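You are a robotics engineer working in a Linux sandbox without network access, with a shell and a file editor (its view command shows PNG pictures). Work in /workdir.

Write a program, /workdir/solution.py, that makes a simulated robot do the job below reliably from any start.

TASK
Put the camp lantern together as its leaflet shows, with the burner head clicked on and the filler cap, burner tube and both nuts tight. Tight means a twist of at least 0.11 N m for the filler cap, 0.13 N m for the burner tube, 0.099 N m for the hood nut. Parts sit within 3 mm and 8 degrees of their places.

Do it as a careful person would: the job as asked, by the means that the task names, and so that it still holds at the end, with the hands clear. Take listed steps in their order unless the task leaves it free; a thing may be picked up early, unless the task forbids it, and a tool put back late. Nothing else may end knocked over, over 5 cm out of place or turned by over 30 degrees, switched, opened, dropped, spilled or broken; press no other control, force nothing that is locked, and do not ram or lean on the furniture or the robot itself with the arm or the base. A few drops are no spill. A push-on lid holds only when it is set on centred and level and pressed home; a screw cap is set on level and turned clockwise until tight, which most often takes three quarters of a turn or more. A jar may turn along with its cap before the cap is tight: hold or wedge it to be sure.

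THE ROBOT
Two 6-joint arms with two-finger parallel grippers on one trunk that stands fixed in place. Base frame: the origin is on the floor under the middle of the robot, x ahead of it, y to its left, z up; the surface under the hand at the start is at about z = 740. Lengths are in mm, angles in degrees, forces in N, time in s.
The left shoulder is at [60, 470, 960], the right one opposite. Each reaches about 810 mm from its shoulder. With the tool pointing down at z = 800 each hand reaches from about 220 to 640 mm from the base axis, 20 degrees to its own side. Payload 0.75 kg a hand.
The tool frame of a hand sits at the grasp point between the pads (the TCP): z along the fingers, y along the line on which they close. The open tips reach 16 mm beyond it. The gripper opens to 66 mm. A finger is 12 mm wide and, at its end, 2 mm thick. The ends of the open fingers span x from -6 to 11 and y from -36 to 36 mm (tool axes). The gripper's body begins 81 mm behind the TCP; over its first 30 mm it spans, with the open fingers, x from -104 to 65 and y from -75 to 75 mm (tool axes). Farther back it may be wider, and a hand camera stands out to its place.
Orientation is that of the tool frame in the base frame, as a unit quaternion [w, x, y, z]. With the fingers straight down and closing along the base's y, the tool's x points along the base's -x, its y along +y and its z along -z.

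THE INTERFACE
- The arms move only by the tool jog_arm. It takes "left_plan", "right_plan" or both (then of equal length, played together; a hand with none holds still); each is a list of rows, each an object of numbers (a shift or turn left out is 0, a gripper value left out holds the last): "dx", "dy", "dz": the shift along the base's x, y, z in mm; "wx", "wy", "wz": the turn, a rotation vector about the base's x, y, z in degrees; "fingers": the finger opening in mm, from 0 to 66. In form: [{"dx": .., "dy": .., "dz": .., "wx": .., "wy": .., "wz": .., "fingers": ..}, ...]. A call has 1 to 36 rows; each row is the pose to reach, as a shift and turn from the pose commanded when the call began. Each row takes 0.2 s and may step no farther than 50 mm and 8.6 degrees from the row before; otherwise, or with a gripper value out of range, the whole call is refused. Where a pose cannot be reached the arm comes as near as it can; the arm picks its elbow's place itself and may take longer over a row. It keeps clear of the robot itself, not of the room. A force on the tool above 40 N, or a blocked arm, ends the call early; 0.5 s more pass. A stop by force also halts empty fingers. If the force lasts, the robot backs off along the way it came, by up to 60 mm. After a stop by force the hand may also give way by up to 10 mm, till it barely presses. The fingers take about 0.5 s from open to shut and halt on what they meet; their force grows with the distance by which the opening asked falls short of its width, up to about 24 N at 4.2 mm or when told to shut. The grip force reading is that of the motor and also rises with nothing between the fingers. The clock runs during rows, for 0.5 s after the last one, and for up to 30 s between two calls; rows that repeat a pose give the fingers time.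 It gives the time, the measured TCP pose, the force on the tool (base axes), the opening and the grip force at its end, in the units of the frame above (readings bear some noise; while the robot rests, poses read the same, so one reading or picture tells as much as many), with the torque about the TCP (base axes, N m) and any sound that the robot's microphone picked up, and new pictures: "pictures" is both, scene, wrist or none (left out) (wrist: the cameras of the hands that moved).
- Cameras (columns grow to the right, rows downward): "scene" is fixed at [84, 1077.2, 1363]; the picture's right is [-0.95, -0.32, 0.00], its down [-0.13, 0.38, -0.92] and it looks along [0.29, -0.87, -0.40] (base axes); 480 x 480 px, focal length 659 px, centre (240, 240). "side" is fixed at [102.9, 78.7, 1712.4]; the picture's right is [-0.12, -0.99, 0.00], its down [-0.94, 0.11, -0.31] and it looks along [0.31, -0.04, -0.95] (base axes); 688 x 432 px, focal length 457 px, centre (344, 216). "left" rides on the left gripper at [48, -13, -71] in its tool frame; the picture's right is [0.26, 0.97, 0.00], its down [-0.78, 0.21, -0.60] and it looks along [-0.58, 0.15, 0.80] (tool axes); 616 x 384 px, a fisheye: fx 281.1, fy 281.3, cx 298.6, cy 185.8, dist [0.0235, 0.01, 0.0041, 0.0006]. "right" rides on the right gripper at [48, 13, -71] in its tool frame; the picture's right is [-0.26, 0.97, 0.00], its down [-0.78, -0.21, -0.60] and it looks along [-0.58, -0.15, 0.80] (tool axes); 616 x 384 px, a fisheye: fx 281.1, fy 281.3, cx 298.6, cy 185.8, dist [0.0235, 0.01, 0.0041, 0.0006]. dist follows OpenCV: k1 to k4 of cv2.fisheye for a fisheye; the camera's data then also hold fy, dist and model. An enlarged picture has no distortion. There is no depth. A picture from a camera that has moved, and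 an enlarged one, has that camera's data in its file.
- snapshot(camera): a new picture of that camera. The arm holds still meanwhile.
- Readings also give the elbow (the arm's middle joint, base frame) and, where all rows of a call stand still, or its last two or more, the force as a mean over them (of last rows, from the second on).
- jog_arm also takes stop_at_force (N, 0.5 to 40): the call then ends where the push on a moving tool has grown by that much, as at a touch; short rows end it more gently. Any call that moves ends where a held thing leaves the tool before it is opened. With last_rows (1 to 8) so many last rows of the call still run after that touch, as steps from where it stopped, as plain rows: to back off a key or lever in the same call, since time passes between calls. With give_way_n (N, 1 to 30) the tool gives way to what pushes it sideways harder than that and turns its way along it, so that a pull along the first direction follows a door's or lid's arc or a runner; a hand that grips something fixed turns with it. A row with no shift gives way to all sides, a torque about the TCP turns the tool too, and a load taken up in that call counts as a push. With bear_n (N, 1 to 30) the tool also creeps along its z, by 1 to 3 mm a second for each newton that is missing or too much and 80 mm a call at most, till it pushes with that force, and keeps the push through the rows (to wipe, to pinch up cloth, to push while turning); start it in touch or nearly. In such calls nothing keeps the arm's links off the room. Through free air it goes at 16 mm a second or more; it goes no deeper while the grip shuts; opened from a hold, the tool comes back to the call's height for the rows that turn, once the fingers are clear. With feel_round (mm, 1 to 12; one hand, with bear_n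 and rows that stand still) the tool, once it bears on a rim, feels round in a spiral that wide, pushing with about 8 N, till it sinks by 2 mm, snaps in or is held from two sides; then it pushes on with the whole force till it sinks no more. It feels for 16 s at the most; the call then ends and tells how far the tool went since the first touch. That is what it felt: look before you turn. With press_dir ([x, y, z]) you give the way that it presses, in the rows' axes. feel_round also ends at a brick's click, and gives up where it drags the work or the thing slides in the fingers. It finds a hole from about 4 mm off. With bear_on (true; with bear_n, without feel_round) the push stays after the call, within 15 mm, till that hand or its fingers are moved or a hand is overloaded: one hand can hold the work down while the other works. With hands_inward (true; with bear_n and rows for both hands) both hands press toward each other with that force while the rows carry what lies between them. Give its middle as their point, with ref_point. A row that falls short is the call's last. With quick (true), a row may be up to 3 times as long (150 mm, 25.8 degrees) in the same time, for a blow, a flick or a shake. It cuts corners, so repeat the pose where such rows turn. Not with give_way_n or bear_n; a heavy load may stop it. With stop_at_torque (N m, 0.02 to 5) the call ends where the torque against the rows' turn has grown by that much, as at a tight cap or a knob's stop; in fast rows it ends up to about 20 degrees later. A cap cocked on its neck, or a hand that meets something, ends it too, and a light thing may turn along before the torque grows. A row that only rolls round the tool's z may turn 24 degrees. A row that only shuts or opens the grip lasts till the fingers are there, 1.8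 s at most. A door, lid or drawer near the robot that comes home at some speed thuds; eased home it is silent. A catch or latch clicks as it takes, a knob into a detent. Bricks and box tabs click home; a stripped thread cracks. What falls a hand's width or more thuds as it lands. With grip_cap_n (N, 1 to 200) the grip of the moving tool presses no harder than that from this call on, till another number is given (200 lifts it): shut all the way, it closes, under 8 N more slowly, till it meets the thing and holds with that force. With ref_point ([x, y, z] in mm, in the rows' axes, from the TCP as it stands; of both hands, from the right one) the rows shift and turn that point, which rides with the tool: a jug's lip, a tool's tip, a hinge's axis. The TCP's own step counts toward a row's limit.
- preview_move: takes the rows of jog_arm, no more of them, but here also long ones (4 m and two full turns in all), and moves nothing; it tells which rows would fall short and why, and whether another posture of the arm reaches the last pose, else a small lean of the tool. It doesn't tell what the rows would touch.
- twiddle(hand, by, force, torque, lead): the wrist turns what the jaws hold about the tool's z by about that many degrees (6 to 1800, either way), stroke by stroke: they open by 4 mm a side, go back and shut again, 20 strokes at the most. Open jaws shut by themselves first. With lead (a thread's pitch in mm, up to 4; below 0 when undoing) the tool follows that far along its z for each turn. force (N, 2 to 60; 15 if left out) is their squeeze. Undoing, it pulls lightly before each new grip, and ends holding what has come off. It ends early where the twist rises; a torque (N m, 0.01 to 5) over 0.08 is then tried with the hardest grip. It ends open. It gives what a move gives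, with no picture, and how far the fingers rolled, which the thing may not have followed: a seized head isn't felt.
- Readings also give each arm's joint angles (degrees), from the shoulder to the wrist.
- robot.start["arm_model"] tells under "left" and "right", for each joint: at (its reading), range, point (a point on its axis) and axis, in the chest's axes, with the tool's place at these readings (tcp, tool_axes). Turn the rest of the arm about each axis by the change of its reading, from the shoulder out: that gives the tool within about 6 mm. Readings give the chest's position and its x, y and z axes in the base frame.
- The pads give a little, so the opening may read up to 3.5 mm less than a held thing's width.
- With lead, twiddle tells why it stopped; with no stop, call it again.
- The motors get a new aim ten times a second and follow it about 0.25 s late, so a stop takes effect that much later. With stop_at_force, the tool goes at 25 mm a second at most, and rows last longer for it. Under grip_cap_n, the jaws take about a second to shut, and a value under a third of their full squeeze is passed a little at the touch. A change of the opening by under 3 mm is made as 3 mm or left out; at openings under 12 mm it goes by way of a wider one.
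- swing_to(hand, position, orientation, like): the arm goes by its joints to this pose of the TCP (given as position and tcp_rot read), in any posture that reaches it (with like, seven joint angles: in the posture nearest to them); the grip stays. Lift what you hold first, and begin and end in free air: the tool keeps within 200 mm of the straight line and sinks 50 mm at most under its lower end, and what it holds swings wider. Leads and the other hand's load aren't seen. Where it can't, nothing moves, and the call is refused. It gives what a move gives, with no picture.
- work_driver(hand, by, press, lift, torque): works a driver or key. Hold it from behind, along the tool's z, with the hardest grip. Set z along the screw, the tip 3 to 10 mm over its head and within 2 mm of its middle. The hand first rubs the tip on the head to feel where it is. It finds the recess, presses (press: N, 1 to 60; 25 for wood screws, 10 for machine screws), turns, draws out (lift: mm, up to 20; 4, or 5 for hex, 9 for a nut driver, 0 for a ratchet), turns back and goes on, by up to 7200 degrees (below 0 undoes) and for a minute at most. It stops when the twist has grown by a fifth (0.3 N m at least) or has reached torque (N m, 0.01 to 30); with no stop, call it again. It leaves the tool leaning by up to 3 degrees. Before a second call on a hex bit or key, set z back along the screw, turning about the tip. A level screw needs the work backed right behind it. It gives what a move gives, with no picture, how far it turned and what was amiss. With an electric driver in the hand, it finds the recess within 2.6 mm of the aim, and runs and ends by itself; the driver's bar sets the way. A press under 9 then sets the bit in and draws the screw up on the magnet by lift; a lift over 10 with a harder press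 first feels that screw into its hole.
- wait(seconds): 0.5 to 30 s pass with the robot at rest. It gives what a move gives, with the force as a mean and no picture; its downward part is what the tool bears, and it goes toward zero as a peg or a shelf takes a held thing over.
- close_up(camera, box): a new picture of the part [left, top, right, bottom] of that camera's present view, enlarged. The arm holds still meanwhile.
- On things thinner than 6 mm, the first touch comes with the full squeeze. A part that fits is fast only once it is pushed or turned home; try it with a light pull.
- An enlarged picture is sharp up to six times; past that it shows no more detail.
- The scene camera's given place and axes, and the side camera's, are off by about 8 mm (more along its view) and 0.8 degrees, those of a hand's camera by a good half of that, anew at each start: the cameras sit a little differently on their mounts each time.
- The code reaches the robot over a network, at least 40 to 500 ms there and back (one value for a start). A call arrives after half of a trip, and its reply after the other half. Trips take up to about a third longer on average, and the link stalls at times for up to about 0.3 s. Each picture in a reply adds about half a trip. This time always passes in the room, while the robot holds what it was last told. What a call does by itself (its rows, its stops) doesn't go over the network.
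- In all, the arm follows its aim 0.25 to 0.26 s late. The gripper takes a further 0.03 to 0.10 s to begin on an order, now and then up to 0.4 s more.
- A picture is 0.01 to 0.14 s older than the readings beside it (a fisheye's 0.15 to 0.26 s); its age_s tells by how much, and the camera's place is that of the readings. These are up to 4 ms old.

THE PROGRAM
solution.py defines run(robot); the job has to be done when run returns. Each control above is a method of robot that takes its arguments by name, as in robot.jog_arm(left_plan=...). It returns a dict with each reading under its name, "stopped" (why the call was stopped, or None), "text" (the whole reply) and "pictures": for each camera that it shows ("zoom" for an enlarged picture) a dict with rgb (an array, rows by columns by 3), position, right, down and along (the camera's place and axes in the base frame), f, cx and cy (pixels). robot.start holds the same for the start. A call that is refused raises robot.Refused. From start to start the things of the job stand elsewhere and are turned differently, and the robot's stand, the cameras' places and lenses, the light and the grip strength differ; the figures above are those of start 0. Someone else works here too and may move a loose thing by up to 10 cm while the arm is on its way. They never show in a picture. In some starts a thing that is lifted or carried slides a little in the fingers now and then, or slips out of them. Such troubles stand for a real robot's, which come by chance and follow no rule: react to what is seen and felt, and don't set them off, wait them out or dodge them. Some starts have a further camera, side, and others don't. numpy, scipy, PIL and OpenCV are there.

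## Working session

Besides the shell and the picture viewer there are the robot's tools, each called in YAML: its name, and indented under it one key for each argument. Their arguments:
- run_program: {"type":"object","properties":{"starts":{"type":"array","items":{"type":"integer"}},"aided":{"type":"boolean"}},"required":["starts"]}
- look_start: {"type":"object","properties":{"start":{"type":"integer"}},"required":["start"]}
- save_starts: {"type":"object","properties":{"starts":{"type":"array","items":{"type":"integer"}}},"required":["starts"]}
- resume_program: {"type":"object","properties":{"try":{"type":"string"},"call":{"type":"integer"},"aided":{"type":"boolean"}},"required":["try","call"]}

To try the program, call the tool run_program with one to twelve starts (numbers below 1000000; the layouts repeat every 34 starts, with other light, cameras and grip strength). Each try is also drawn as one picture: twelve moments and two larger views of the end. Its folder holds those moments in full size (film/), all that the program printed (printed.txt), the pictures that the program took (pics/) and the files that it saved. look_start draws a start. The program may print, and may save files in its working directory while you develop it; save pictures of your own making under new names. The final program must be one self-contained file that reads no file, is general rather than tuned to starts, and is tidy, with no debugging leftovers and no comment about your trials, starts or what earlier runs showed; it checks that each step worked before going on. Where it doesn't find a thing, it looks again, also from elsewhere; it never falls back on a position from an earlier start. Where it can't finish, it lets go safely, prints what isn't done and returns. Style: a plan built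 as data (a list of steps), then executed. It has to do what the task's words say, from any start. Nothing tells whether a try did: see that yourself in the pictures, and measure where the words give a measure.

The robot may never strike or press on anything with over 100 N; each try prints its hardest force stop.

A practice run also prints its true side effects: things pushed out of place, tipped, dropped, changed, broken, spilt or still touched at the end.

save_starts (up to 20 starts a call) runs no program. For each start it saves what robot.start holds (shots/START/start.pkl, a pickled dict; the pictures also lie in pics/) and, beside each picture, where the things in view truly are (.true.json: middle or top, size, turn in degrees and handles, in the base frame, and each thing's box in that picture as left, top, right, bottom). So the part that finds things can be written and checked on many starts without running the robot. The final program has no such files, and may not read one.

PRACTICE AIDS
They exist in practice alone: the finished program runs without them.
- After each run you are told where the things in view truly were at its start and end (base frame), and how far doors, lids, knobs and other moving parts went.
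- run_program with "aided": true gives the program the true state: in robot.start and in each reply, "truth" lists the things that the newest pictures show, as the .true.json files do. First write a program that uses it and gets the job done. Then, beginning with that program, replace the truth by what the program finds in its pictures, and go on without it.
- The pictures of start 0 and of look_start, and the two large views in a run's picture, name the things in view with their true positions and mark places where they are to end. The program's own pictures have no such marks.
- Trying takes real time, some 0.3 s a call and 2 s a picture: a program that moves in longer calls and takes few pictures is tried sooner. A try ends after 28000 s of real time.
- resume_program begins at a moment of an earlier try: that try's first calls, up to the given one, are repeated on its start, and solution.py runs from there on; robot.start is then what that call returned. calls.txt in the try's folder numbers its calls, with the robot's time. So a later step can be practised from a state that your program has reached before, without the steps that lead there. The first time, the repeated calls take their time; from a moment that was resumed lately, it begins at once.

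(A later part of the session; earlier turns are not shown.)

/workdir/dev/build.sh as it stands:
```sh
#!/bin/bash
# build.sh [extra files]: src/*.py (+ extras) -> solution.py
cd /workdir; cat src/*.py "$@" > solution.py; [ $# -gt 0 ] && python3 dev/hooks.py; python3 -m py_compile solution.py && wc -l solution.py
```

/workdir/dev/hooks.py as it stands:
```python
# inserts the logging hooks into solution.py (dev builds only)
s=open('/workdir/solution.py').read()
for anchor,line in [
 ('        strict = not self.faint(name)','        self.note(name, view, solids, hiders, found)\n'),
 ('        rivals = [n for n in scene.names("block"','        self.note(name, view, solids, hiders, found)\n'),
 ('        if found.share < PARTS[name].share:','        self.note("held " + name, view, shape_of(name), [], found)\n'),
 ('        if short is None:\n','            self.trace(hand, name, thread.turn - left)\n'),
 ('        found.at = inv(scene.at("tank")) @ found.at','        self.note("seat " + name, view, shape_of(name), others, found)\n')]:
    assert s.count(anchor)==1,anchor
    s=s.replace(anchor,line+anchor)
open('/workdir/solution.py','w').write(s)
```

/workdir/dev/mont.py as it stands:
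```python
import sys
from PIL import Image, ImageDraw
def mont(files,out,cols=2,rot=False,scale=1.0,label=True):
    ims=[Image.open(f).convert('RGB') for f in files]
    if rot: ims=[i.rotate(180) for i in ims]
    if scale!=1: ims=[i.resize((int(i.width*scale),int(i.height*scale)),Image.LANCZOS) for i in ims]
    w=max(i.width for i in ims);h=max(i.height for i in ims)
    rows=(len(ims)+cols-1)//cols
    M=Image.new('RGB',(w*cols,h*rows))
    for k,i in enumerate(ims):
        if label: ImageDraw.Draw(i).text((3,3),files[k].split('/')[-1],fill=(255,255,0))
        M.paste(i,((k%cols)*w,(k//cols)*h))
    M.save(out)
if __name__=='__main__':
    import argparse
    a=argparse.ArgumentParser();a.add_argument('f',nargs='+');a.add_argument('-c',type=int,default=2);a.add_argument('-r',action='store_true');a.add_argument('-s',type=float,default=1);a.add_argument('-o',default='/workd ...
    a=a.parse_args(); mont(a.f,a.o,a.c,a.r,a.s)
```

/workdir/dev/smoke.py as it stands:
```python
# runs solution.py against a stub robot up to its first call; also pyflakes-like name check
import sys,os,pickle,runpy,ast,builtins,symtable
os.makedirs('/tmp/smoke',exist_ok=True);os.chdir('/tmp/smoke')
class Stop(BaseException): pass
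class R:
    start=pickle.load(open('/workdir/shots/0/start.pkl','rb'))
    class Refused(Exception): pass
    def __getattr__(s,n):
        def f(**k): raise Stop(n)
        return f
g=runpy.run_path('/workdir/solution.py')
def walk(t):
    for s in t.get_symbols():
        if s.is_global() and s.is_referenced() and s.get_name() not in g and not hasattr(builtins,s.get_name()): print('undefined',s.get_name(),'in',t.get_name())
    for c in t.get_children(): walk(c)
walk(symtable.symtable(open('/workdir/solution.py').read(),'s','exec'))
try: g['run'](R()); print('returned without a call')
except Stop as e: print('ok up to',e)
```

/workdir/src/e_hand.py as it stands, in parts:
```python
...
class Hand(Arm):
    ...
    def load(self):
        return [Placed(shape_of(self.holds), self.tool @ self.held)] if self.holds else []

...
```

```bash
cd /workdir; dev/build.sh && python3 dev/smoke.py | tail -4; awk 'length>100' solution.py | wc -l; grep -n -i -E "debug|trial[^.,)]|start [0-9]|open\(|pickle|TODO" solution.py; diff dev/sol_045.py.txt solution.py; cp solution.py dev/sol_047.py.txt
```

```text
2044 solution.py
undefined radius in top
undefined count in top
undefined k in top
ok up to jog_arm
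0
1392:    part, trial = PARTS[name], copy.deepcopy(scene)
579a580
>     necks: tuple = ()       # (width, height) of thinner places, onto which the fingers may slide
596c597,598
<     "tube": Part(17.7, 6.5, (0, 0, 88), (98,), lean=0, thread=Thread(5, 1470, 22, 0.13)),
---
>     "tube": Part(17.7, 6.5, (0, 0, 88), (98,), lean=0, necks=((8, 26.5), (12.9, 18)),
>                  thread=Thread(5, 1470, 22, 0.13)),
1630a1633,1636
>         for width, height in PARTS[name].necks:
>             drop = height - apply(inv(hand.held), TIPS)[2]
>             if hand.gap < width + 1 and drop > 5:
>                 hand.held = hand.held @ pose((0, 0, -drop))
1954c1960
<                 if hand.holds in self.scene.built or hand.gap < 8:
---
>                 if hand.holds in self.scene.built or hand.gap < 3:
```

run_program:
  starts: [184,185,186,187,188,189,190,191,192,193,194,195]

```text
start 184: the program ran to its end; ended at 2684 s after 1748 calls; force stops 0; side effects: none; picture: runs/047_start184/film.png
truly, at the start (base frame, mm): pump plunger middle [400.0, 255.0, 770.0], turned -100.0 degrees; slotted collar middle [601.0, 236.0, 754.0], turned -72.0 degrees; lantern frame middle [388.0, -80.0, 782.0], turned -105.0 degrees; hard mantle middle [641.0, 58.0, 754.0], turned -118.0 degrees; glass globe middle [506.0, -261.0, 774.0], turned -96.0 degrees; lantern hood middle [597.0, -151.0, 748.0], turned -102.0 degrees; filler cap middle [389.0, 198.0, 774.0], turned -100.0 degrees; burner tube middle [379.0, 141.0, 781.0], turned -100.0 degrees; burner head middle [454.0, 128.0, 774.0], turned -100.0 degrees; hood nut middle [474.0, 242.0, 777.0], turned -100.0 degrees; hood nut middle [464.0, 185.0, 777.0], turned -100.0 degrees; drilled parts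 block middle [427.0, 192.0, 757.0], turned -100.0 degrees; lantern tank middle [523.0, 0.0, 789.0], turned -90.0 degrees
truly, at the end (base frame, mm): pump plunger middle [323.0, 94.0, 786.0], turned -171.0 degrees; slotted collar middle [303.0, 59.0, 806.0], turned -144.0 degrees; lantern frame middle [302.0, 59.0, 862.0], turned 57.0 degrees; hard mantle middle [303.0, 60.0, 867.0], turned -29.0 degrees; glass globe middle [302.0, 59.0, 857.0], turned -59.0 degrees; lantern hood middle [302.0, 60.0, 899.0], turned -122.0 degrees; filler cap middle [281.0, 24.0, 800.0], turned -179.0 degrees; burner tube middle [302.0, 59.0, 842.0], turned 42.0 degrees; burner head middle [302.0, 59.0, 857.0], turned 167.0 degrees; hood nut middle [282.0, 28.0, 904.0], turned 146.0 degrees; hood nut middle [322.0, 90.0, 904.0], turned 124.0 degrees; friction plate middle [460.0, -438.0, 754.0], turned -76.0 degrees; long plate rest middle [460.0, -510.0, 746.0], turned -90.0 degrees; drilled parts block middle [427.0, 192.0, 757.0], turned -100.0 degrees; friction plate middle [460.0, -582.0, 754.0], turned -90.0 degrees; lantern tank middle [296.0, 63.0, 789.0], turned -121.0 degrees
put on the frame: the tank is not where it was
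put on the frame: the tank is not where it was
put on the frame: out of reach
put on the frame: the tank is not where it was
put on the frame: the tank is not where it was
click on the burner head: the head is not where it was

start 185: the program ran to its end; ended at 2780 s after 1651 calls; force stops 0; side effects: none; picture: runs/047_start185/film.png
truly, at the start (base frame, mm): pump plunger middle [364.0, 236.0, 770.0], turned -80.0 degrees; slotted collar middle [556.0, 171.0, 754.0], turned -111.0 degrees; lantern frame middle [397.0, -134.0, 782.0], turned -68.0 degrees; hard mantle middle [660.0, 49.0, 754.0], turned -104.0 degrees; glass globe middle [586.0, -302.0, 774.0], turned -97.0 degrees; lantern hood middle [544.0, -180.0, 748.0], turned -82.0 degrees; filler cap middle [374.0, 179.0, 774.0], turned -80.0 degrees; burner tube middle [384.0, 122.0, 781.0], turned -80.0 degrees; burner head middle [459.0, 135.0, 774.0], turned -80.0 degrees; hood nut middle [439.0, 249.0, 777.0], turned -80.0 degrees; hood nut middle [449.0, 192.0, 777.0], turned -80.0 degrees; drilled parts block middle [411.0, 186.0, 757.0], turned -80.0 degrees; lantern tank middle [523.0, 0.0, 789.0], turned -90.0 degrees; friction plate middle [460.0, -438.0, 754.0], turned -76.0 degrees
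truly, at the end (base frame, mm): pump plunger middle [326.0, 72.0, 786.0], turned -139.0 degrees; slotted collar middle [305.0, 37.0, 806.0], turned -171.0 degrees; lantern frame middle [306.0, 37.0, 862.0], turned -123.0 degrees; hard mantle middle [306.0, 37.0, 867.0], turned 168.0 degrees; glass globe middle [305.0, 36.0, 857.0], turned -60.0 degrees; lantern hood middle [306.0, 37.0, 899.0], turned -123.0 degrees; filler cap middle [284.0, 2.0, 800.0], turned -155.0 degrees; burner tube middle [306.0, 37.0, 842.0], turned 179.0 degrees; burner head middle [306.0, 37.0, 857.0], turned -166.0 degrees; hood nut middle [326.0, 68.0, 904.0], turned -177.0 degrees; hood nut middle [286.0, 6.0, 904.0], turned 140.0 degrees; friction plate middle [460.0, -438.0, 754.0], turned -76.0 degrees; long plate rest middle [460.0, -510.0, 746.0], turned -90.0 degrees; drilled parts block middle [412.0, 185.0, 757.0], turned -80.0 degrees; friction plate middle [460.0, -582.0, 754.0], turned -90.0 degrees; lantern tank middle [300.0, 40.0, 789.0], turned -121.0 degrees
screw on the burner tube: the tube is not where it was
click on the burner head: the fingers closed to 24 mm on the head

start 186: the program ran to its end; ended at 2877 s after 1688 calls; force stops 0; side effects: none; picture: runs/047_start186/film.png
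truly, at the start (base frame, mm): pump plunger middle [420.0, 240.0, 770.0], turned -85.0 degrees; slotted collar middle [601.0, 252.0, 754.0], turned -98.0 degrees; lantern frame middle [360.0, -82.0, 782.0], turned -50.0 degrees; hard mantle middle [587.0, 175.0, 754.0], turned -79.0 degrees; glass globe middle [454.0, -204.0, 774.0], turned -119.0 degrees; lantern hood middle [588.0, -207.0, 748.0], turned -85.0 degrees; filler cap middle [425.0, 182.0, 774.0], turned -85.0 degrees; burner tube middle [431.0, 125.0, 781.0], turned -85.0 degrees; burner head middle [506.0, 132.0, 774.0], turned -85.0 degrees; hood nut middle [495.0, 247.0, 777.0], turned -85.0 degrees; hood nut middle [501.0, 189.0, 777.0], turned -85.0 degrees; drilled parts block middle [463.0, 186.0, 757.0], turned -85.0 degrees; lantern tank middle [523.0, 0.0, 789.0], turned -90.0 degrees; friction plate middle [460.0, -438.0, 754.0], turned -76.0 degrees
truly, at the end (base frame, mm): pump plunger middle [336.0, 97.0, 786.0], turned -147.0 degrees; slotted collar middle [323.0, 58.0, 806.0], turned -157.0 degrees; lantern frame middle [323.0, 59.0, 862.0], turned -109.0 degrees; hard mantle middle [324.0, 59.0, 867.0], turned -156.0 degrees; glass globe middle [323.0, 58.0, 857.0], turned -88.0 degrees; lantern hood middle [324.0, 59.0, 899.0], turned -109.0 degrees; filler cap middle [310.0, 20.0, 800.0], turned -159.0 degrees; burner tube middle [323.0, 59.0, 842.0], turned -165.0 degrees; burner head middle [323.0, 59.0, 857.0], turned -156.0 degrees; hood nut middle [335.0, 94.0, 904.0], turned 159.0 degrees; hood nut middle [312.0, 24.0, 904.0], turned 156.0 degrees; friction plate middle [460.0, -438.0, 754.0], turned -76.0 degrees; long plate rest middle [460.0, -510.0, 746.0], turned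 -90.0 degrees; drilled parts block middle [463.0, 186.0, 757.0], turned -85.0 degrees; friction plate middle [460.0, -582.0, 754.0], turned -90.0 degrees; lantern tank middle [317.0, 61.0, 789.0], turned -109.0 degrees

start 187: the program ran to its end; ended at 2523 s after 1637 calls; force stops 0; side effects: none; picture: runs/047_start187/film.png
truly, at the start (base frame, mm): pump plunger middle [425.0, 250.0, 770.0], turned -77.0 degrees; slotted collar middle [684.0, 218.0, 754.0], turned -105.0 degrees; lantern frame middle [390.0, -27.0, 782.0], turned -82.0 degrees; hard mantle middle [630.0, 56.0, 754.0], turned -62.0 degrees; glass globe middle [479.0, -242.0, 774.0], turned -87.0 degrees; lantern hood middle [609.0, -130.0, 748.0], turned -95.0 degrees; filler cap middle [438.0, 194.0, 774.0], turned -77.0 degrees; burner tube middle [450.0, 137.0, 781.0], turned -77.0 degrees; burner head middle [525.0, 154.0, 774.0], turned -77.0 degrees; hood nut middle [499.0, 267.0, 777.0], turned -77.0 degrees; hood nut middle [512.0, 210.0, 777.0], turned -77.0 degrees; drilled parts block middle [475.0, 202.0, 757.0], turned -77.0 degrees; lantern tank middle [523.0, 0.0, 789.0], turned -90.0 degrees; friction plate middle [460.0, -438.0, 754.0], turned -76.0 degrees
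truly, at the end (base frame, mm): pump plunger middle [308.0, 119.0, 786.0], turned -158.0 degrees; slotted collar middle [284.0, 86.0, 806.0], turned -22.0 degrees; lantern frame middle [284.0, 86.0, 862.0], turned -128.0 degrees; hard mantle middle [285.0, 86.0, 867.0], turned 21.0 degrees; glass globe middle [285.0, 86.0, 857.0], turned -56.0 degrees; lantern hood middle [285.0, 86.0, 899.0], turned -128.0 degrees; filler cap middle [260.0, 53.0, 800.0], turned -170.0 degrees; burner tube middle [285.0, 86.0, 842.0], turned 176.0 degrees; burner head middle [285.0, 86.0, 857.0], turned -179.0 degrees; hood nut middle [307.0, 115.0, 904.0], turned 151.0 degrees; hood nut middle [262.0, 56.0, 904.0], turned 132.0 degrees; friction plate middle [460.0, -438.0, 754.0], turned -76.0 degrees; long plate rest middle [460.0, -510.0, 746.0], turned -90.0 degrees; drilled parts block middle [472.0, 203.0, 757.0], turned -76.0 degrees; lantern tank middle [279.0, 90.0, 789.0], turned -126.0 degrees; friction plate middle [460.0, -582.0, 754.0], turned -90.0 degrees
slide the tank within reach: out of reach
screw on the burner tube: the tube is not where it was

start 188: the program ran to its end; ended at 2465 s after 1689 calls; force stops 0; side effects: none; picture: runs/047_start188/film.png
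truly, at the start (base frame, mm): pump plunger middle [380.0, 242.0, 770.0], turned -99.0 degrees; slotted collar middle [581.0, 289.0, 754.0], turned -67.0 degrees; lantern frame middle [441.0, -91.0, 782.0], turned -103.0 degrees; hard mantle middle [691.0, 158.0, 754.0], turned -60.0 degrees; glass globe middle [624.0, -249.0, 774.0], turned -64.0 degrees; lantern hood middle [590.0, -97.0, 748.0], turned -64.0 degrees; filler cap middle [371.0, 185.0, 774.0], turned -99.0 degrees; burner tube middle [362.0, 127.0, 781.0], turned -99.0 degrees; burner head middle [437.0, 115.0, 774.0], turned -99.0 degrees; hood nut middle [455.0, 230.0, 777.0], turned -99.0 degrees; hood nut middle [446.0, 172.0, 777.0], turned -99.0 degrees; drilled parts block middle [408.0, 179.0, 757.0], turned -99.0 degrees; lantern tank middle [573.0, 50.0, 789.0], turned -90.0 degrees; friction plate middle [510.0, -388.0, 754.0], turned -76.0 degrees
truly, at the end (base frame, mm): pump plunger middle [294.0, 83.0, 786.0], turned -151.0 degrees; slotted collar middle [279.0, 45.0, 806.0], turned -129.0 degrees; lantern frame middle [279.0, 45.0, 862.0], turned -111.0 degrees; hard mantle middle [280.0, 45.0, 867.0], turned -140.0 degrees; glass globe middle [279.0, 45.0, 857.0], turned -15.0 degrees; lantern hood middle [279.0, 46.0, 899.0], turned -111.0 degrees; filler cap middle [264.0, 7.0, 800.0], turned -168.0 degrees; burner tube middle [279.0, 45.0, 842.0], turned 153.0 degrees; burner head middle [279.0, 45.0, 857.0], turned -167.0 degrees; hood nut middle [292.0, 80.0, 904.0], turned 156.0 degrees; hood nut middle [265.0, 11.0, 904.0], turned 146.0 degrees; friction plate middle [510.0, -388.0, 754.0], turned -76.0 degrees; drilled parts block middle [407.0, 180.0, 757.0], turned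 -99.0 degrees; long plate rest middle [510.0, -460.0, 746.0], turned -90.0 degrees; friction plate middle [510.0, -532.0, 754.0], turned -90.0 degrees; lantern tank middle [273.0, 48.0, 789.0], turned -112.0 degrees

start 189: the program ran to its end; ended at 3217 s after 1329 calls; force stops 0; side effects: none; picture: runs/047_start189/film.png
truly, at the start (base frame, mm): pump plunger middle [372.0, 196.0, 770.0], turned -89.0 degrees; slotted collar middle [588.0, 244.0, 754.0], turned -84.0 degrees; lantern frame middle [411.0, -118.0, 782.0], turned -62.0 degrees; hard mantle middle [640.0, 172.0, 754.0], turned -56.0 degrees; glass globe middle [556.0, -136.0, 774.0], turned -111.0 degrees; lantern hood middle [665.0, -200.0, 748.0], turned -101.0 degrees; filler cap middle [373.0, 138.0, 774.0], turned -89.0 degrees; burner tube middle [375.0, 80.0, 781.0], turned -89.0 degrees; burner head middle [451.0, 81.0, 774.0], turned -89.0 degrees; hood nut middle [448.0, 197.0, 777.0], turned -89.0 degrees; hood nut middle [449.0, 139.0, 777.0], turned -89.0 degrees; drilled parts block middle [411.0, 138.0, 757.0], turned -89.0 degrees; lantern tank middle [573.0, 0.0, 789.0], turned -90.0 degrees
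truly, at the end (base frame, mm): pump plunger middle [303.0, 58.0, 786.0], turned -144.0 degrees; slotted collar middle [278.0, 26.0, 806.0], turned -151.0 degrees; lantern frame middle [431.0, -53.0, 760.0], turned -130.0 degrees; hard mantle middle [640.0, 172.0, 754.0], turned -56.0 degrees; glass globe middle [556.0, -136.0, 774.0], turned -111.0 degrees; lantern hood middle [665.0, -200.0, 748.0], turned -101.0 degrees; filler cap middle [254.0, -7.0, 800.0], turned -177.0 degrees; burner tube middle [374.0, 80.0, 781.0], turned -88.0 degrees; burner head middle [450.0, 82.0, 774.0], turned -88.0 degrees; hood nut middle [447.0, 198.0, 777.0], turned -88.0 degrees; hood nut middle [448.0, 140.0, 777.0], turned -88.0 degrees; friction plate middle [510.0, -438.0, 754.0], turned -76.0 degrees; long plate rest middle [510.0, -510.0, 746.0], turned -90.0 degrees; drilled parts block middle [410.0, 139.0, 757.0], turned -88.0 degrees; friction plate middle [510.0, -582.0, 754.0], turned -90.0 degrees; lantern tank middle [273.0, 30.0, 789.0], turned -127.0 degrees
put on the frame: stopped in row 2 (right hand): the held thing left the tool; the commanded pose is now the measured one
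put on the frame: cannot find the frame
put on the frame: cannot find the frame
put on the frame: cannot find the frame
put on the frame: cannot find the frame
put on the frame: cannot find the frame
Not done: put on the frame; screw on the burner tube; click on the burner head; put on the mantle; put on the globe; put on the hood; run down the first nut; screw on the second nut; tighten the first nut; tighten the second nut; take the hands away

start 190: the program ran to its end; ended at 2451 s after 1628 calls; force stops 0; side effects: none; picture: runs/047_start190/film.png
truly, at the start (base frame, mm): pump plunger middle [374.0, 217.0, 770.0], turned -63.0 degrees; slotted collar middle [613.0, 192.0, 754.0], turned -84.0 degrees; lantern frame middle [338.0, -15.0, 782.0], turned -97.0 degrees; hard mantle middle [620.0, 122.0, 754.0], turned -71.0 degrees; glass globe middle [502.0, -227.0, 774.0], turned -70.0 degrees; lantern hood middle [611.0, -157.0, 748.0], turned -96.0 degrees; filler cap middle [401.0, 166.0, 774.0], turned -63.0 degrees; burner tube middle [427.0, 114.0, 781.0], turned -63.0 degrees; burner head middle [495.0, 149.0, 774.0], turned -63.0 degrees; hood nut middle [442.0, 252.0, 777.0], turned -63.0 degrees; hood nut middle [468.0, 201.0, 777.0], turned -63.0 degrees; lantern tank middle [523.0, 0.0, 789.0], turned -90.0 degrees; drilled parts block middle [434.0, 183.0, 757.0], turned -63.0 degrees
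truly, at the end (base frame, mm): pump plunger middle [322.0, 90.0, 786.0], turned -113.0 degrees; slotted collar middle [306.0, 53.0, 806.0], turned -137.0 degrees; lantern frame middle [307.0, 53.0, 862.0], turned -115.0 degrees; hard mantle middle [307.0, 52.0, 867.0], turned -154.0 degrees; glass globe middle [307.0, 52.0, 857.0], turned -35.0 degrees; lantern hood middle [307.0, 54.0, 899.0], turned -115.0 degrees; filler cap middle [290.0, 15.0, 800.0], turned -134.0 degrees; burner tube middle [306.0, 53.0, 842.0], turned -150.0 degrees; burner head middle [306.0, 53.0, 857.0], turned -143.0 degrees; hood nut middle [322.0, 86.0, 904.0], turned -166.0 degrees; hood nut middle [291.0, 19.0, 904.0], turned 167.0 degrees; friction plate middle [460.0, -438.0, 754.0], turned -76.0 degrees; long plate rest middle [460.0, -510.0, 746.0], turned -90.0 degrees; drilled parts block middle [433.0, 185.0, 757.0], turned -62.0 degrees; friction plate middle [460.0, -582.0, 754.0], turned -90.0 degrees; lantern tank middle [300.0, 55.0, 789.0], turned -114.0 degrees

start 191: the program ran to its end; ended at 2544 s after 1699 calls; force stops 0; side effects: none; picture: runs/047_start191/film.png
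truly, at the start (base frame, mm): pump plunger middle [511.0, 297.0, 770.0], turned -92.0 degrees; slotted collar middle [711.0, 246.0, 754.0], turned -87.0 degrees; lantern frame middle [440.0, -88.0, 782.0], turned -111.0 degrees; hard mantle middle [666.0, 184.0, 754.0], turned -110.0 degrees; glass globe middle [596.0, -250.0, 774.0], turned -91.0 degrees; lantern hood middle [614.0, -104.0, 748.0], turned -73.0 degrees; filler cap middle [509.0, 239.0, 774.0], turned -92.0 degrees; burner tube middle [507.0, 181.0, 781.0], turned -92.0 degrees; burner head middle [583.0, 178.0, 774.0], turned -92.0 degrees; hood nut middle [587.0, 294.0, 777.0], turned -92.0 degrees; hood nut middle [585.0, 236.0, 777.0], turned -92.0 degrees; drilled parts block middle [547.0, 237.0, 757.0], turned -92.0 degrees; lantern tank middle [573.0, 50.0, 789.0], turned -90.0 degrees
truly, at the end (base frame, mm): pump plunger middle [289.0, 109.0, 786.0], turned -173.0 degrees; slotted collar middle [267.0, 75.0, 806.0], turned -20.0 degrees; lantern frame middle [267.0, 75.0, 862.0], turned -125.0 degrees; hard mantle middle [267.0, 76.0, 867.0], turned -44.0 degrees; glass globe middle [268.0, 75.0, 857.0], turned -56.0 degrees; lantern hood middle [267.0, 75.0, 899.0], turned -125.0 degrees; filler cap middle [244.0, 41.0, 800.0], turned 178.0 degrees; burner tube middle [267.0, 75.0, 842.0], turned 165.0 degrees; burner head middle [267.0, 75.0, 857.0], turned 4.0 degrees; hood nut middle [288.0, 105.0, 904.0], turned 148.0 degrees; hood nut middle [246.0, 44.0, 904.0], turned 119.0 degrees; friction plate middle [510.0, -388.0, 754.0], turned -76.0 degrees; long plate rest middle [510.0, -460.0, 746.0], turned -90.0 degrees; friction plate middle [510.0, -532.0, 754.0], turned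 -90.0 degrees; lantern tank middle [261.0, 79.0, 789.0], turned -123.0 degrees; drilled parts block middle [545.0, 237.0, 757.0], turned -91.0 degrees

start 192: the program ran to its end; ended at 2394 s after 1589 calls; force stops 0; side effects: none; picture: runs/047_start192/film.png
truly, at the start (base frame, mm): pump plunger middle [406.0, 304.0, 770.0], turned -89.0 degrees; slotted collar middle [628.0, 247.0, 754.0], turned -96.0 degrees; lantern frame middle [366.0, -59.0, 782.0], turned -75.0 degrees; hard mantle middle [560.0, 218.0, 754.0], turned -87.0 degrees; glass globe middle [496.0, -169.0, 774.0], turned -108.0 degrees; lantern hood middle [611.0, -110.0, 748.0], turned -83.0 degrees; filler cap middle [407.0, 246.0, 774.0], turned -89.0 degrees; burner tube middle [408.0, 188.0, 781.0], turned -89.0 degrees; burner head middle [484.0, 190.0, 774.0], turned -89.0 degrees; hood nut middle [482.0, 306.0, 777.0], turned -89.0 degrees; hood nut middle [483.0, 248.0, 777.0], turned -89.0 degrees; drilled parts block middle [445.0, 247.0, 757.0], turned -89.0 degrees; lantern tank middle [523.0, 50.0, 789.0], turned -90.0 degrees
truly, at the end (base frame, mm): pump plunger middle [314.0, 110.0, 786.0], turned -173.0 degrees; slotted collar middle [288.0, 80.0, 806.0], turned 169.0 degrees; lantern frame middle [288.0, 80.0, 862.0], turned -134.0 degrees; hard mantle middle [288.0, 80.0, 867.0], turned 171.0 degrees; glass globe middle [287.0, 80.0, 857.0], turned -82.0 degrees; lantern hood middle [288.0, 81.0, 899.0], turned -134.0 degrees; filler cap middle [260.0, 50.0, 800.0], turned 177.0 degrees; burner tube middle [287.0, 80.0, 842.0], turned 165.0 degrees; burner head middle [287.0, 80.0, 857.0], turned 176.0 degrees; hood nut middle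 [314.0, 107.0, 904.0], turned 130.0 degrees; hood nut middle [262.0, 54.0, 904.0], turned 118.0 degrees; friction plate middle [460.0, -388.0, 754.0], turned -76.0 degrees; drilled parts block middle [446.0, 246.0, 757.0], turned -89.0 degrees; long plate rest middle [460.0, -460.0, 746.0], turned -90.0 degrees; friction plate middle [460.0, -532.0, 754.0], turned -90.0 degrees; lantern tank middle [282.0, 85.0, 789.0], turned -133.0 degrees

start 193: the program ran to its end; ended at 2531 s after 1649 calls; force stops 0; side effects: none; picture: runs/047_start193/film.png
truly, at the start (base frame, mm): pump plunger middle [482.0, 226.0, 770.0], turned -89.0 degrees; slotted collar middle [668.0, 239.0, 754.0], turned -80.0 degrees; lantern frame middle [480.0, -137.0, 782.0], turned -71.0 degrees; hard mantle middle [668.0, 116.0, 754.0], turned -68.0 degrees; glass globe middle [591.0, -295.0, 774.0], turned -62.0 degrees; lantern hood middle [621.0, -148.0, 748.0], turned -96.0 degrees; filler cap middle [483.0, 168.0, 774.0], turned -89.0 degrees; burner tube middle [484.0, 110.0, 781.0], turned -89.0 degrees; burner head middle [560.0, 112.0, 774.0], turned -89.0 degrees; hood nut middle [558.0, 228.0, 777.0], turned -89.0 degrees; hood nut middle [559.0, 170.0, 777.0], turned -89.0 degrees; drilled parts block middle [521.0, 169.0, 757.0], turned -89.0 degrees; lantern tank middle [523.0, 0.0, 789.0], turned -90.0 degrees; friction plate middle [460.0, -438.0, 754.0], turned -76.0 degrees
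truly, at the end (base frame, mm): pump plunger middle [335.0, 88.0, 786.0], turned -154.0 degrees; slotted collar middle [318.0, 51.0, 806.0], turned 5.0 degrees; lantern frame middle [318.0, 52.0, 862.0], turned -117.0 degrees; hard mantle middle [318.0, 51.0, 867.0], turned -161.0 degrees; glass globe middle [318.0, 51.0, 857.0], turned -17.0 degrees; lantern hood middle [318.0, 53.0, 899.0], turned -117.0 degrees; filler cap middle [300.0, 15.0, 800.0], turned -175.0 degrees; burner tube middle [318.0, 52.0, 842.0], turned -179.0 degrees; burner head middle [318.0, 52.0, 857.0], turned -166.0 degrees; hood nut middle [335.0, 85.0, 904.0], turned 152.0 degrees; hood nut middle [301.0, 19.0, 904.0], turned 126.0 degrees; friction plate middle [460.0, -438.0, 754.0], turned -76.0 degrees; long plate rest middle [460.0, -510.0, 746.0], turned -90.0 degrees; friction plate middle [460.0, -582.0, 754.0], turned -90.0 degrees; lantern tank middle [312.0, 55.0, 789.0], turned -116.0 degrees; drilled parts block middle [520.0, 170.0, 757.0], turned -89.0 degrees

start 194: the program ran to its end; ended at 3064 s after 1796 calls; force stops 0; side effects: none; picture: runs/047_start194/film.png
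truly, at the start (base frame, mm): pump plunger middle [300.0, 184.0, 770.0], turned -85.0 degrees; slotted collar middle [503.0, 320.0, 754.0], turned -74.0 degrees; lantern frame middle [418.0, -111.0, 782.0], turned -103.0 degrees; hard mantle middle [525.0, 194.0, 754.0], turned -102.0 degrees; glass globe middle [530.0, -259.0, 774.0], turned -103.0 degrees; lantern hood middle [555.0, -116.0, 748.0], turned -84.0 degrees; filler cap middle [305.0, 126.0, 774.0], turned -85.0 degrees; burner tube middle [310.0, 68.0, 781.0], turned -85.0 degrees; burner head middle [386.0, 75.0, 774.0], turned -85.0 degrees; hood nut middle [375.0, 191.0, 777.0], turned -85.0 degrees; hood nut middle [381.0, 133.0, 777.0], turned -85.0 degrees; drilled parts block middle [343.0, 129.0, 757.0], turned -85.0 degrees; lantern tank middle [523.0, 50.0, 789.0], turned -90.0 degrees; friction plate middle [460.0, -388.0, 754.0], turned -76.0 degrees
truly, at the end (base frame, mm): pump plunger middle [533.0, 206.0, 786.0], turned -148.0 degrees; slotted collar middle [506.0, 175.0, 806.0], turned -155.0 degrees; lantern frame middle [507.0, 175.0, 862.0], turned -131.0 degrees; hard mantle middle [506.0, 175.0, 867.0], turned 157.0 degrees; glass globe middle [507.0, 175.0, 857.0], turned -92.0 degrees; lantern hood middle [507.0, 176.0, 899.0], turned -131.0 degrees; filler cap middle [480.0, 144.0, 800.0], turned -161.0 degrees; burner tube middle [507.0, 175.0, 842.0], turned -175.0 degrees; burner head middle [507.0, 175.0, 857.0], turned -158.0 degrees; hood nut middle [531.0, 204.0, 904.0], turned -89.0 degrees; hood nut middle [483.0, 147.0, 904.0], turned 155.0 degrees; friction plate middle [460.0, -388.0, 754.0], turned -76.0 degrees; long plate rest middle [460.0, -460.0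, 746.0], turned -90.0 degrees; friction plate middle [460.0, -532.0, 754.0], turned -90.0 degrees; drilled parts block middle [342.0, 131.0, 757.0], turned -84.0 degrees; lantern tank middle [502.0, 180.0, 789.0], turned -131.0 degrees

start 195: the program ran to its end; ended at 2716 s after 1642 calls; force stops 0; side effects: none; picture: runs/047_start195/film.png
truly, at the start (base frame, mm): pump plunger middle [357.0, 220.0, 770.0], turned -86.0 degrees; slotted collar middle [653.0, 301.0, 754.0], turned -104.0 degrees; lantern frame middle [440.0, -76.0, 782.0], turned -93.0 degrees; hard mantle middle [620.0, 186.0, 754.0], turned -97.0 degrees; glass globe middle [470.0, -214.0, 774.0], turned -68.0 degrees; lantern hood middle [661.0, -150.0, 748.0], turned -112.0 degrees; filler cap middle [361.0, 162.0, 774.0], turned -86.0 degrees; burner tube middle [366.0, 104.0, 781.0], turned -86.0 degrees; burner head middle [442.0, 110.0, 774.0], turned -86.0 degrees; hood nut middle [433.0, 225.0, 777.0], turned -86.0 degrees; hood nut middle [437.0, 167.0, 777.0], turned -86.0 degrees; drilled parts block middle [399.0, 165.0, 757.0], turned -86.0 degrees; lantern tank middle [573.0, 50.0, 789.0], turned -90.0 degrees; friction plate middle [510.0, -388.0, 754.0], turned -76.0 degrees
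truly, at the end (base frame, mm): pump plunger middle [341.0, 44.0, 786.0], turned -138.0 degrees; slotted collar middle [321.0, 9.0, 806.0], turned -171.0 degrees; lantern frame middle [321.0, 9.0, 862.0], turned -119.0 degrees; hard mantle middle [321.0, 9.0, 867.0], turned 175.0 degrees; glass globe middle [321.0, 8.0, 857.0], turned -48.0 degrees; lantern hood middle [322.0, 10.0, 899.0], turned -119.0 degrees; filler cap middle [301.0, -26.0, 800.0], turned -168.0 degrees; burner tube middle [321.0, 9.0, 842.0], turned 77.0 degrees; burner head middle [321.0, 9.0, 857.0], turned -172.0 degrees; hood nut middle [339.0, 41.0, 904.0], turned 158.0 degrees; hood nut middle [303.0, -23.0, 904.0], turned 145.0 degrees; friction plate middle [510.0, -388.0, 754.0], turned -76.0 degrees; drilled parts block middle [400.0, 165.0, 757.0], turned -86.0 degrees; long plate rest middle [510.0, -460.0, 746.0], turned -90.0 degrees; friction plate middle [510.0, -532.0, 754.0], turned -90.0 degrees
```

View /workdir/runs/047_start189/film.png

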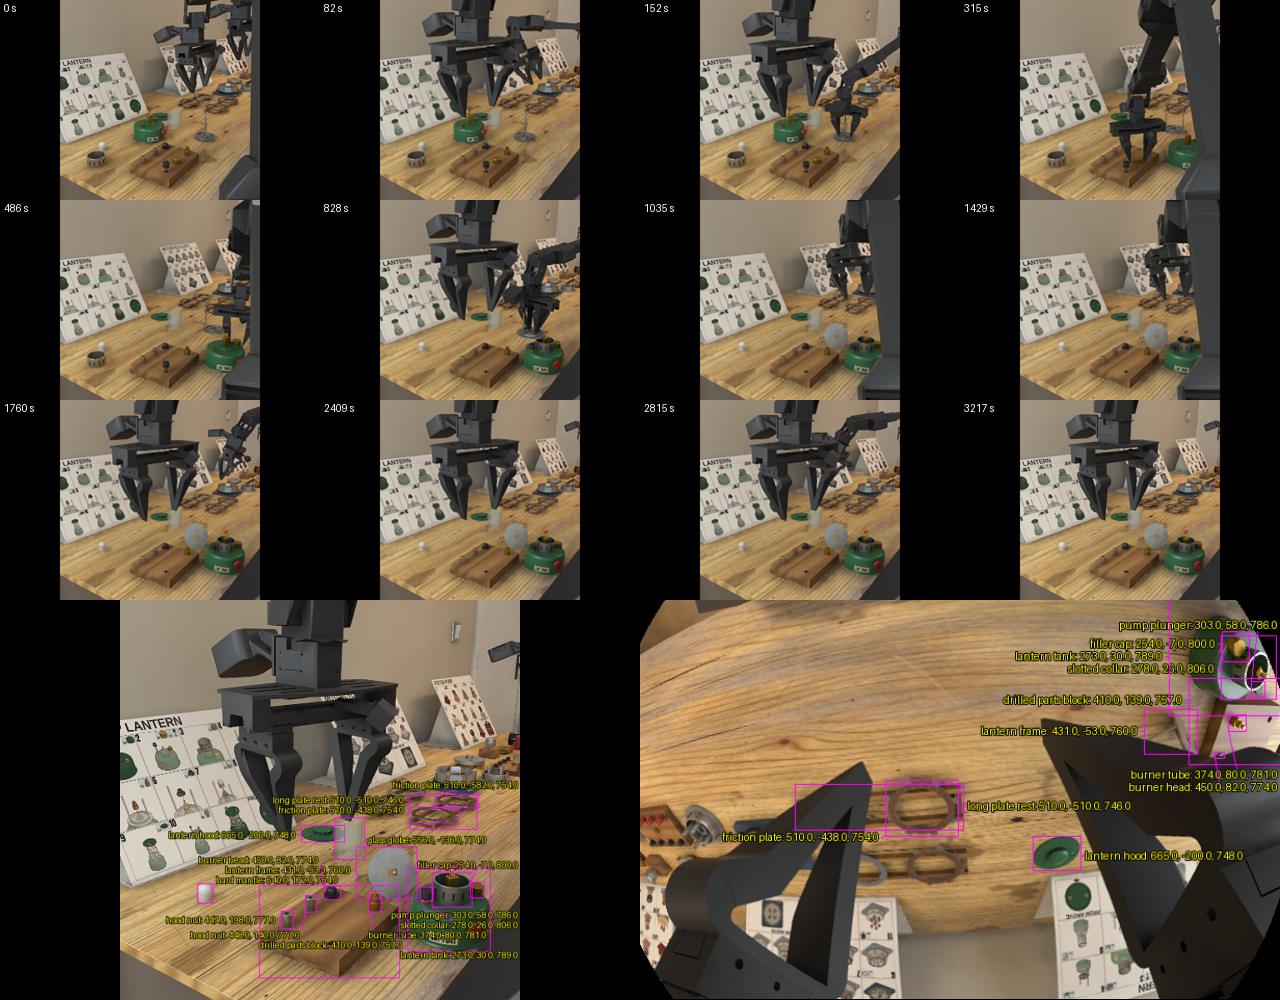

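```bash
cd /workdir; cat > dev/seq.py <<'E'
import sys,glob,json,os
d=sys.argv[1]; a,b=int(sys.argv[2]),int(sys.argv[3])
calls=[l.split() for l in open(d+'/calls.txt')]
shots=[c for c in calls if c[3] in('close_up','snapshot')]
pics=sorted((f for f in glob.glob(d+'/pics/*.png') if not os.path.basename(f).startswith('000')),key=lambda f:int(os.path.basename(f).split('_')[0]))
for c,p in zip(shots,pics):
    if a<=int(c[0])<=b:
        j=json.load(open(p[:-3]+'json')); print(c[0],c[1],os.path.basename(p),j['position'],round(j['f']))
E
python3 dev/seq.py runs/047_start184 330 600; echo; python3 dev/seq.py runs/047_start189 330 450
```

```text
332 474.3 374_zoom.png [309.6, 135.3, 927.5] 564
334 476.3 377_zoom.png [309.6, 134.9, 928.4] 948
338 485.1 381_zoom.png [535.7, 254.2, 949.6] 916
341 489.0 384_zoom.png [534.3, 251.3, 873.5] 837
349 499.7 392_zoom.png [543.2, 247.2, 858.5] 580
352 507.7 396_zoom.png [284.4, 104.1, 952.4] 586
354 510.3 398_zoom.png [284.2, 104.3, 951.6] 602
357 515.0 401_zoom.png [285.1, 107.1, 902.3] 477
372 529.9 416_zoom.png [284.4, 105.2, 887.7] 599
376 536.4 421_zoom.png [285.7, 106.2, 928.8] 531
378 538.5 423_zoom.png [286.0, 106.0, 929.6] 827
383 551.1 428_zoom.png [335.1, -117.9, 941.6] 672
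386 555.6 431_zoom.png [352.0, -115.0, 868.3] 391
393 565.4 439_zoom.png [355.4, -113.5, 857.4] 144
396 572.4 442_zoom.png [251.3, 15.6, 949.9] 577
398 574.6 444_zoom.png [251.2, 15.7, 949.5] 468
404 590.0 450_left.png [388.0, 114.6, 1055.4] 281
406 591.3 452_zoom.png [387.9, 114.5, 1055.2] 738
410 605.5 457_zoom.png [249.3, 13.7, 930.6] 511
412 607.7 459_zoom.png [249.3, 14.0, 930.6] 420
418 622.8 465_left.png [451.7, 101.1, 1049.6] 281
420 624.1 467_zoom.png [451.8, 101.0, 1049.7] 1123
424 637.4 472_right.png [436.3, -92.0, 1038.9] 281
429 648.6 477_left.png [298.2, 43.8, 1046.3] 281
431 650.0 479_zoom.png [298.2, 43.7, 1046.4] 755
435 664.2 483_zoom.png [248.0, 17.1, 929.2] 513
437 666.4 486_zoom.png [248.0, 17.4, 929.1] 144
441 678.6 490_zoom.png [334.0, 73.2, 959.2] 658
443 681.1 492_zoom.png [334.0, 72.9, 960.0] 538
450 702.1 500_left.png [436.8, 287.9, 1047.6] 281
452 703.4 502_zoom.png [436.8, 287.8, 1047.6] 322
457 723.2 507_zoom.png [316.6, 66.5, 930.5] 536
459 725.5 509_zoom.png [316.6, 67.0, 930.6] 436
466 748.0 517_left.png [383.5, 275.4, 1052.7] 281
468 749.4 519_zoom.png [383.6, 275.3, 1052.8] 909
472 760.3 523_right.png [376.5, -272.2, 1051.2] 281
477 770.4 528_left.png [401.1, 102.8, 998.6] 281
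479 771.8 530_zoom.png [401.1, 102.6, 998.8] 569
483 785.1 535_right.png [389.7, -103.5, 994.9] 281
488 795.3 540_left.png [302.6, 187.0, 1018.0] 281
490 796.6 542_zoom.png [302.7, 186.9, 1018.2] 645
492 801.1 544_zoom.png [302.8, 186.2, 1018.5] 580
496 811.6 548_right.png [293.3, -186.8, 1014.7] 281
501 821.6 553_left.png [385.6, 110.0, 1053.1] 281
503 823.0 555_zoom.png [385.6, 109.9, 1053.1] 743
508 844.7 561_zoom.png [318.1, 65.3, 930.7] 530
510 847.4 563_zoom.png [317.9, 65.9, 930.8] 187
513 852.5 566_zoom.png [345.2, 82.8, 936.5] 651
520 859.8 573_zoom.png [345.2, 81.2, 922.4] 144
523 863.5 576_zoom.png [346.9, 81.7, 925.4] 607
537 877.7 591_zoom.png [344.8, 79.9, 909.2] 144
541 883.9 595_zoom.png [339.2, 81.9, 948.2] 412
543 885.8 597_zoom.png [339.1, 82.1, 948.4] 440
549 902.7 603_zoom.png [369.1, 92.3, 947.0] 475
551 904.9 605_zoom.png [369.3, 91.8, 947.3] 1045
554 908.3 608_zoom.png [374.7, 92.2, 903.2] 416
556 910.1 610_zoom.png [374.5, 92.5, 902.7] 840
563 919.3 617_zoom.png [372.9, 92.9, 890.5] 614
567 930.5 622_zoom.png [318.4, 99.6, 950.3] 380
569 932.9 624_zoom.png [318.1, 100.0, 949.2] 592
572 936.2 627_zoom.png [308.4, 97.2, 939.6] 340
584 948.2 639_zoom.png [309.9, 96.2, 926.1] 597
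588 952.7 643_zoom.png [292.1, 95.1, 925.0] 144

332 564.2 374_zoom.png [240.3, 31.2, 880.1] 385
349 589.3 392_zoom.png [239.3, 32.3, 880.7] 382
361 606.7 405_zoom.png [260.8, 41.8, 925.8] 509
363 609.0 407_zoom.png [260.8, 41.2, 926.9] 969
367 619.0 411_zoom.png [335.9, 223.7, 963.9] 489
369 621.6 413_zoom.png [335.8, 224.1, 964.0] 1309
372 625.6 416_zoom.png [332.1, 226.4, 904.8] 425
374 627.9 418_zoom.png [331.8, 226.6, 904.4] 1047
381 638.5 426_zoom.png [333.4, 225.0, 918.5] 804
384 645.4 429_zoom.png [310.8, 105.5, 943.2] 637
386 648.1 431_zoom.png [310.9, 105.1, 943.3] 805
389 651.8 434_zoom.png [310.5, 104.2, 940.0] 708
406 673.6 452_zoom.png [309.8, 106.6, 889.7] 811
410 680.0 456_zoom.png [310.2, 105.7, 928.9] 614
412 682.4 458_zoom.png [310.4, 105.3, 929.9] 1047
416 692.1 462_zoom.png [528.0, 258.5, 942.6] 972
419 696.4 465_zoom.png [525.5, 263.6, 870.9] 918
426 707.4 473_zoom.png [533.6, 259.5, 855.7] 698
429 715.9 476_zoom.png [280.4, 84.9, 952.6] 620
431 718.8 478_zoom.png [280.3, 84.9, 951.7] 691
434 724.2 481_zoom.png [277.3, 88.7, 900.6] 526
448 740.5 495_zoom.png [279.6, 87.1, 885.4] 692
```

```bash
cd /workdir/runs/047_start184/pics; python3 /workdir/dev/mont.py -c 4 -r -s 0.6 439_zoom.png 442_zoom.png 444_zoom.png 452_zoom.png 457_zoom.png 459_zoom.png 483_zoom.png 486_zoom.png 490_zoom.png 492_zoom.png 561_zoom.png 566_zoom.png
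```

```text
(no output)
```

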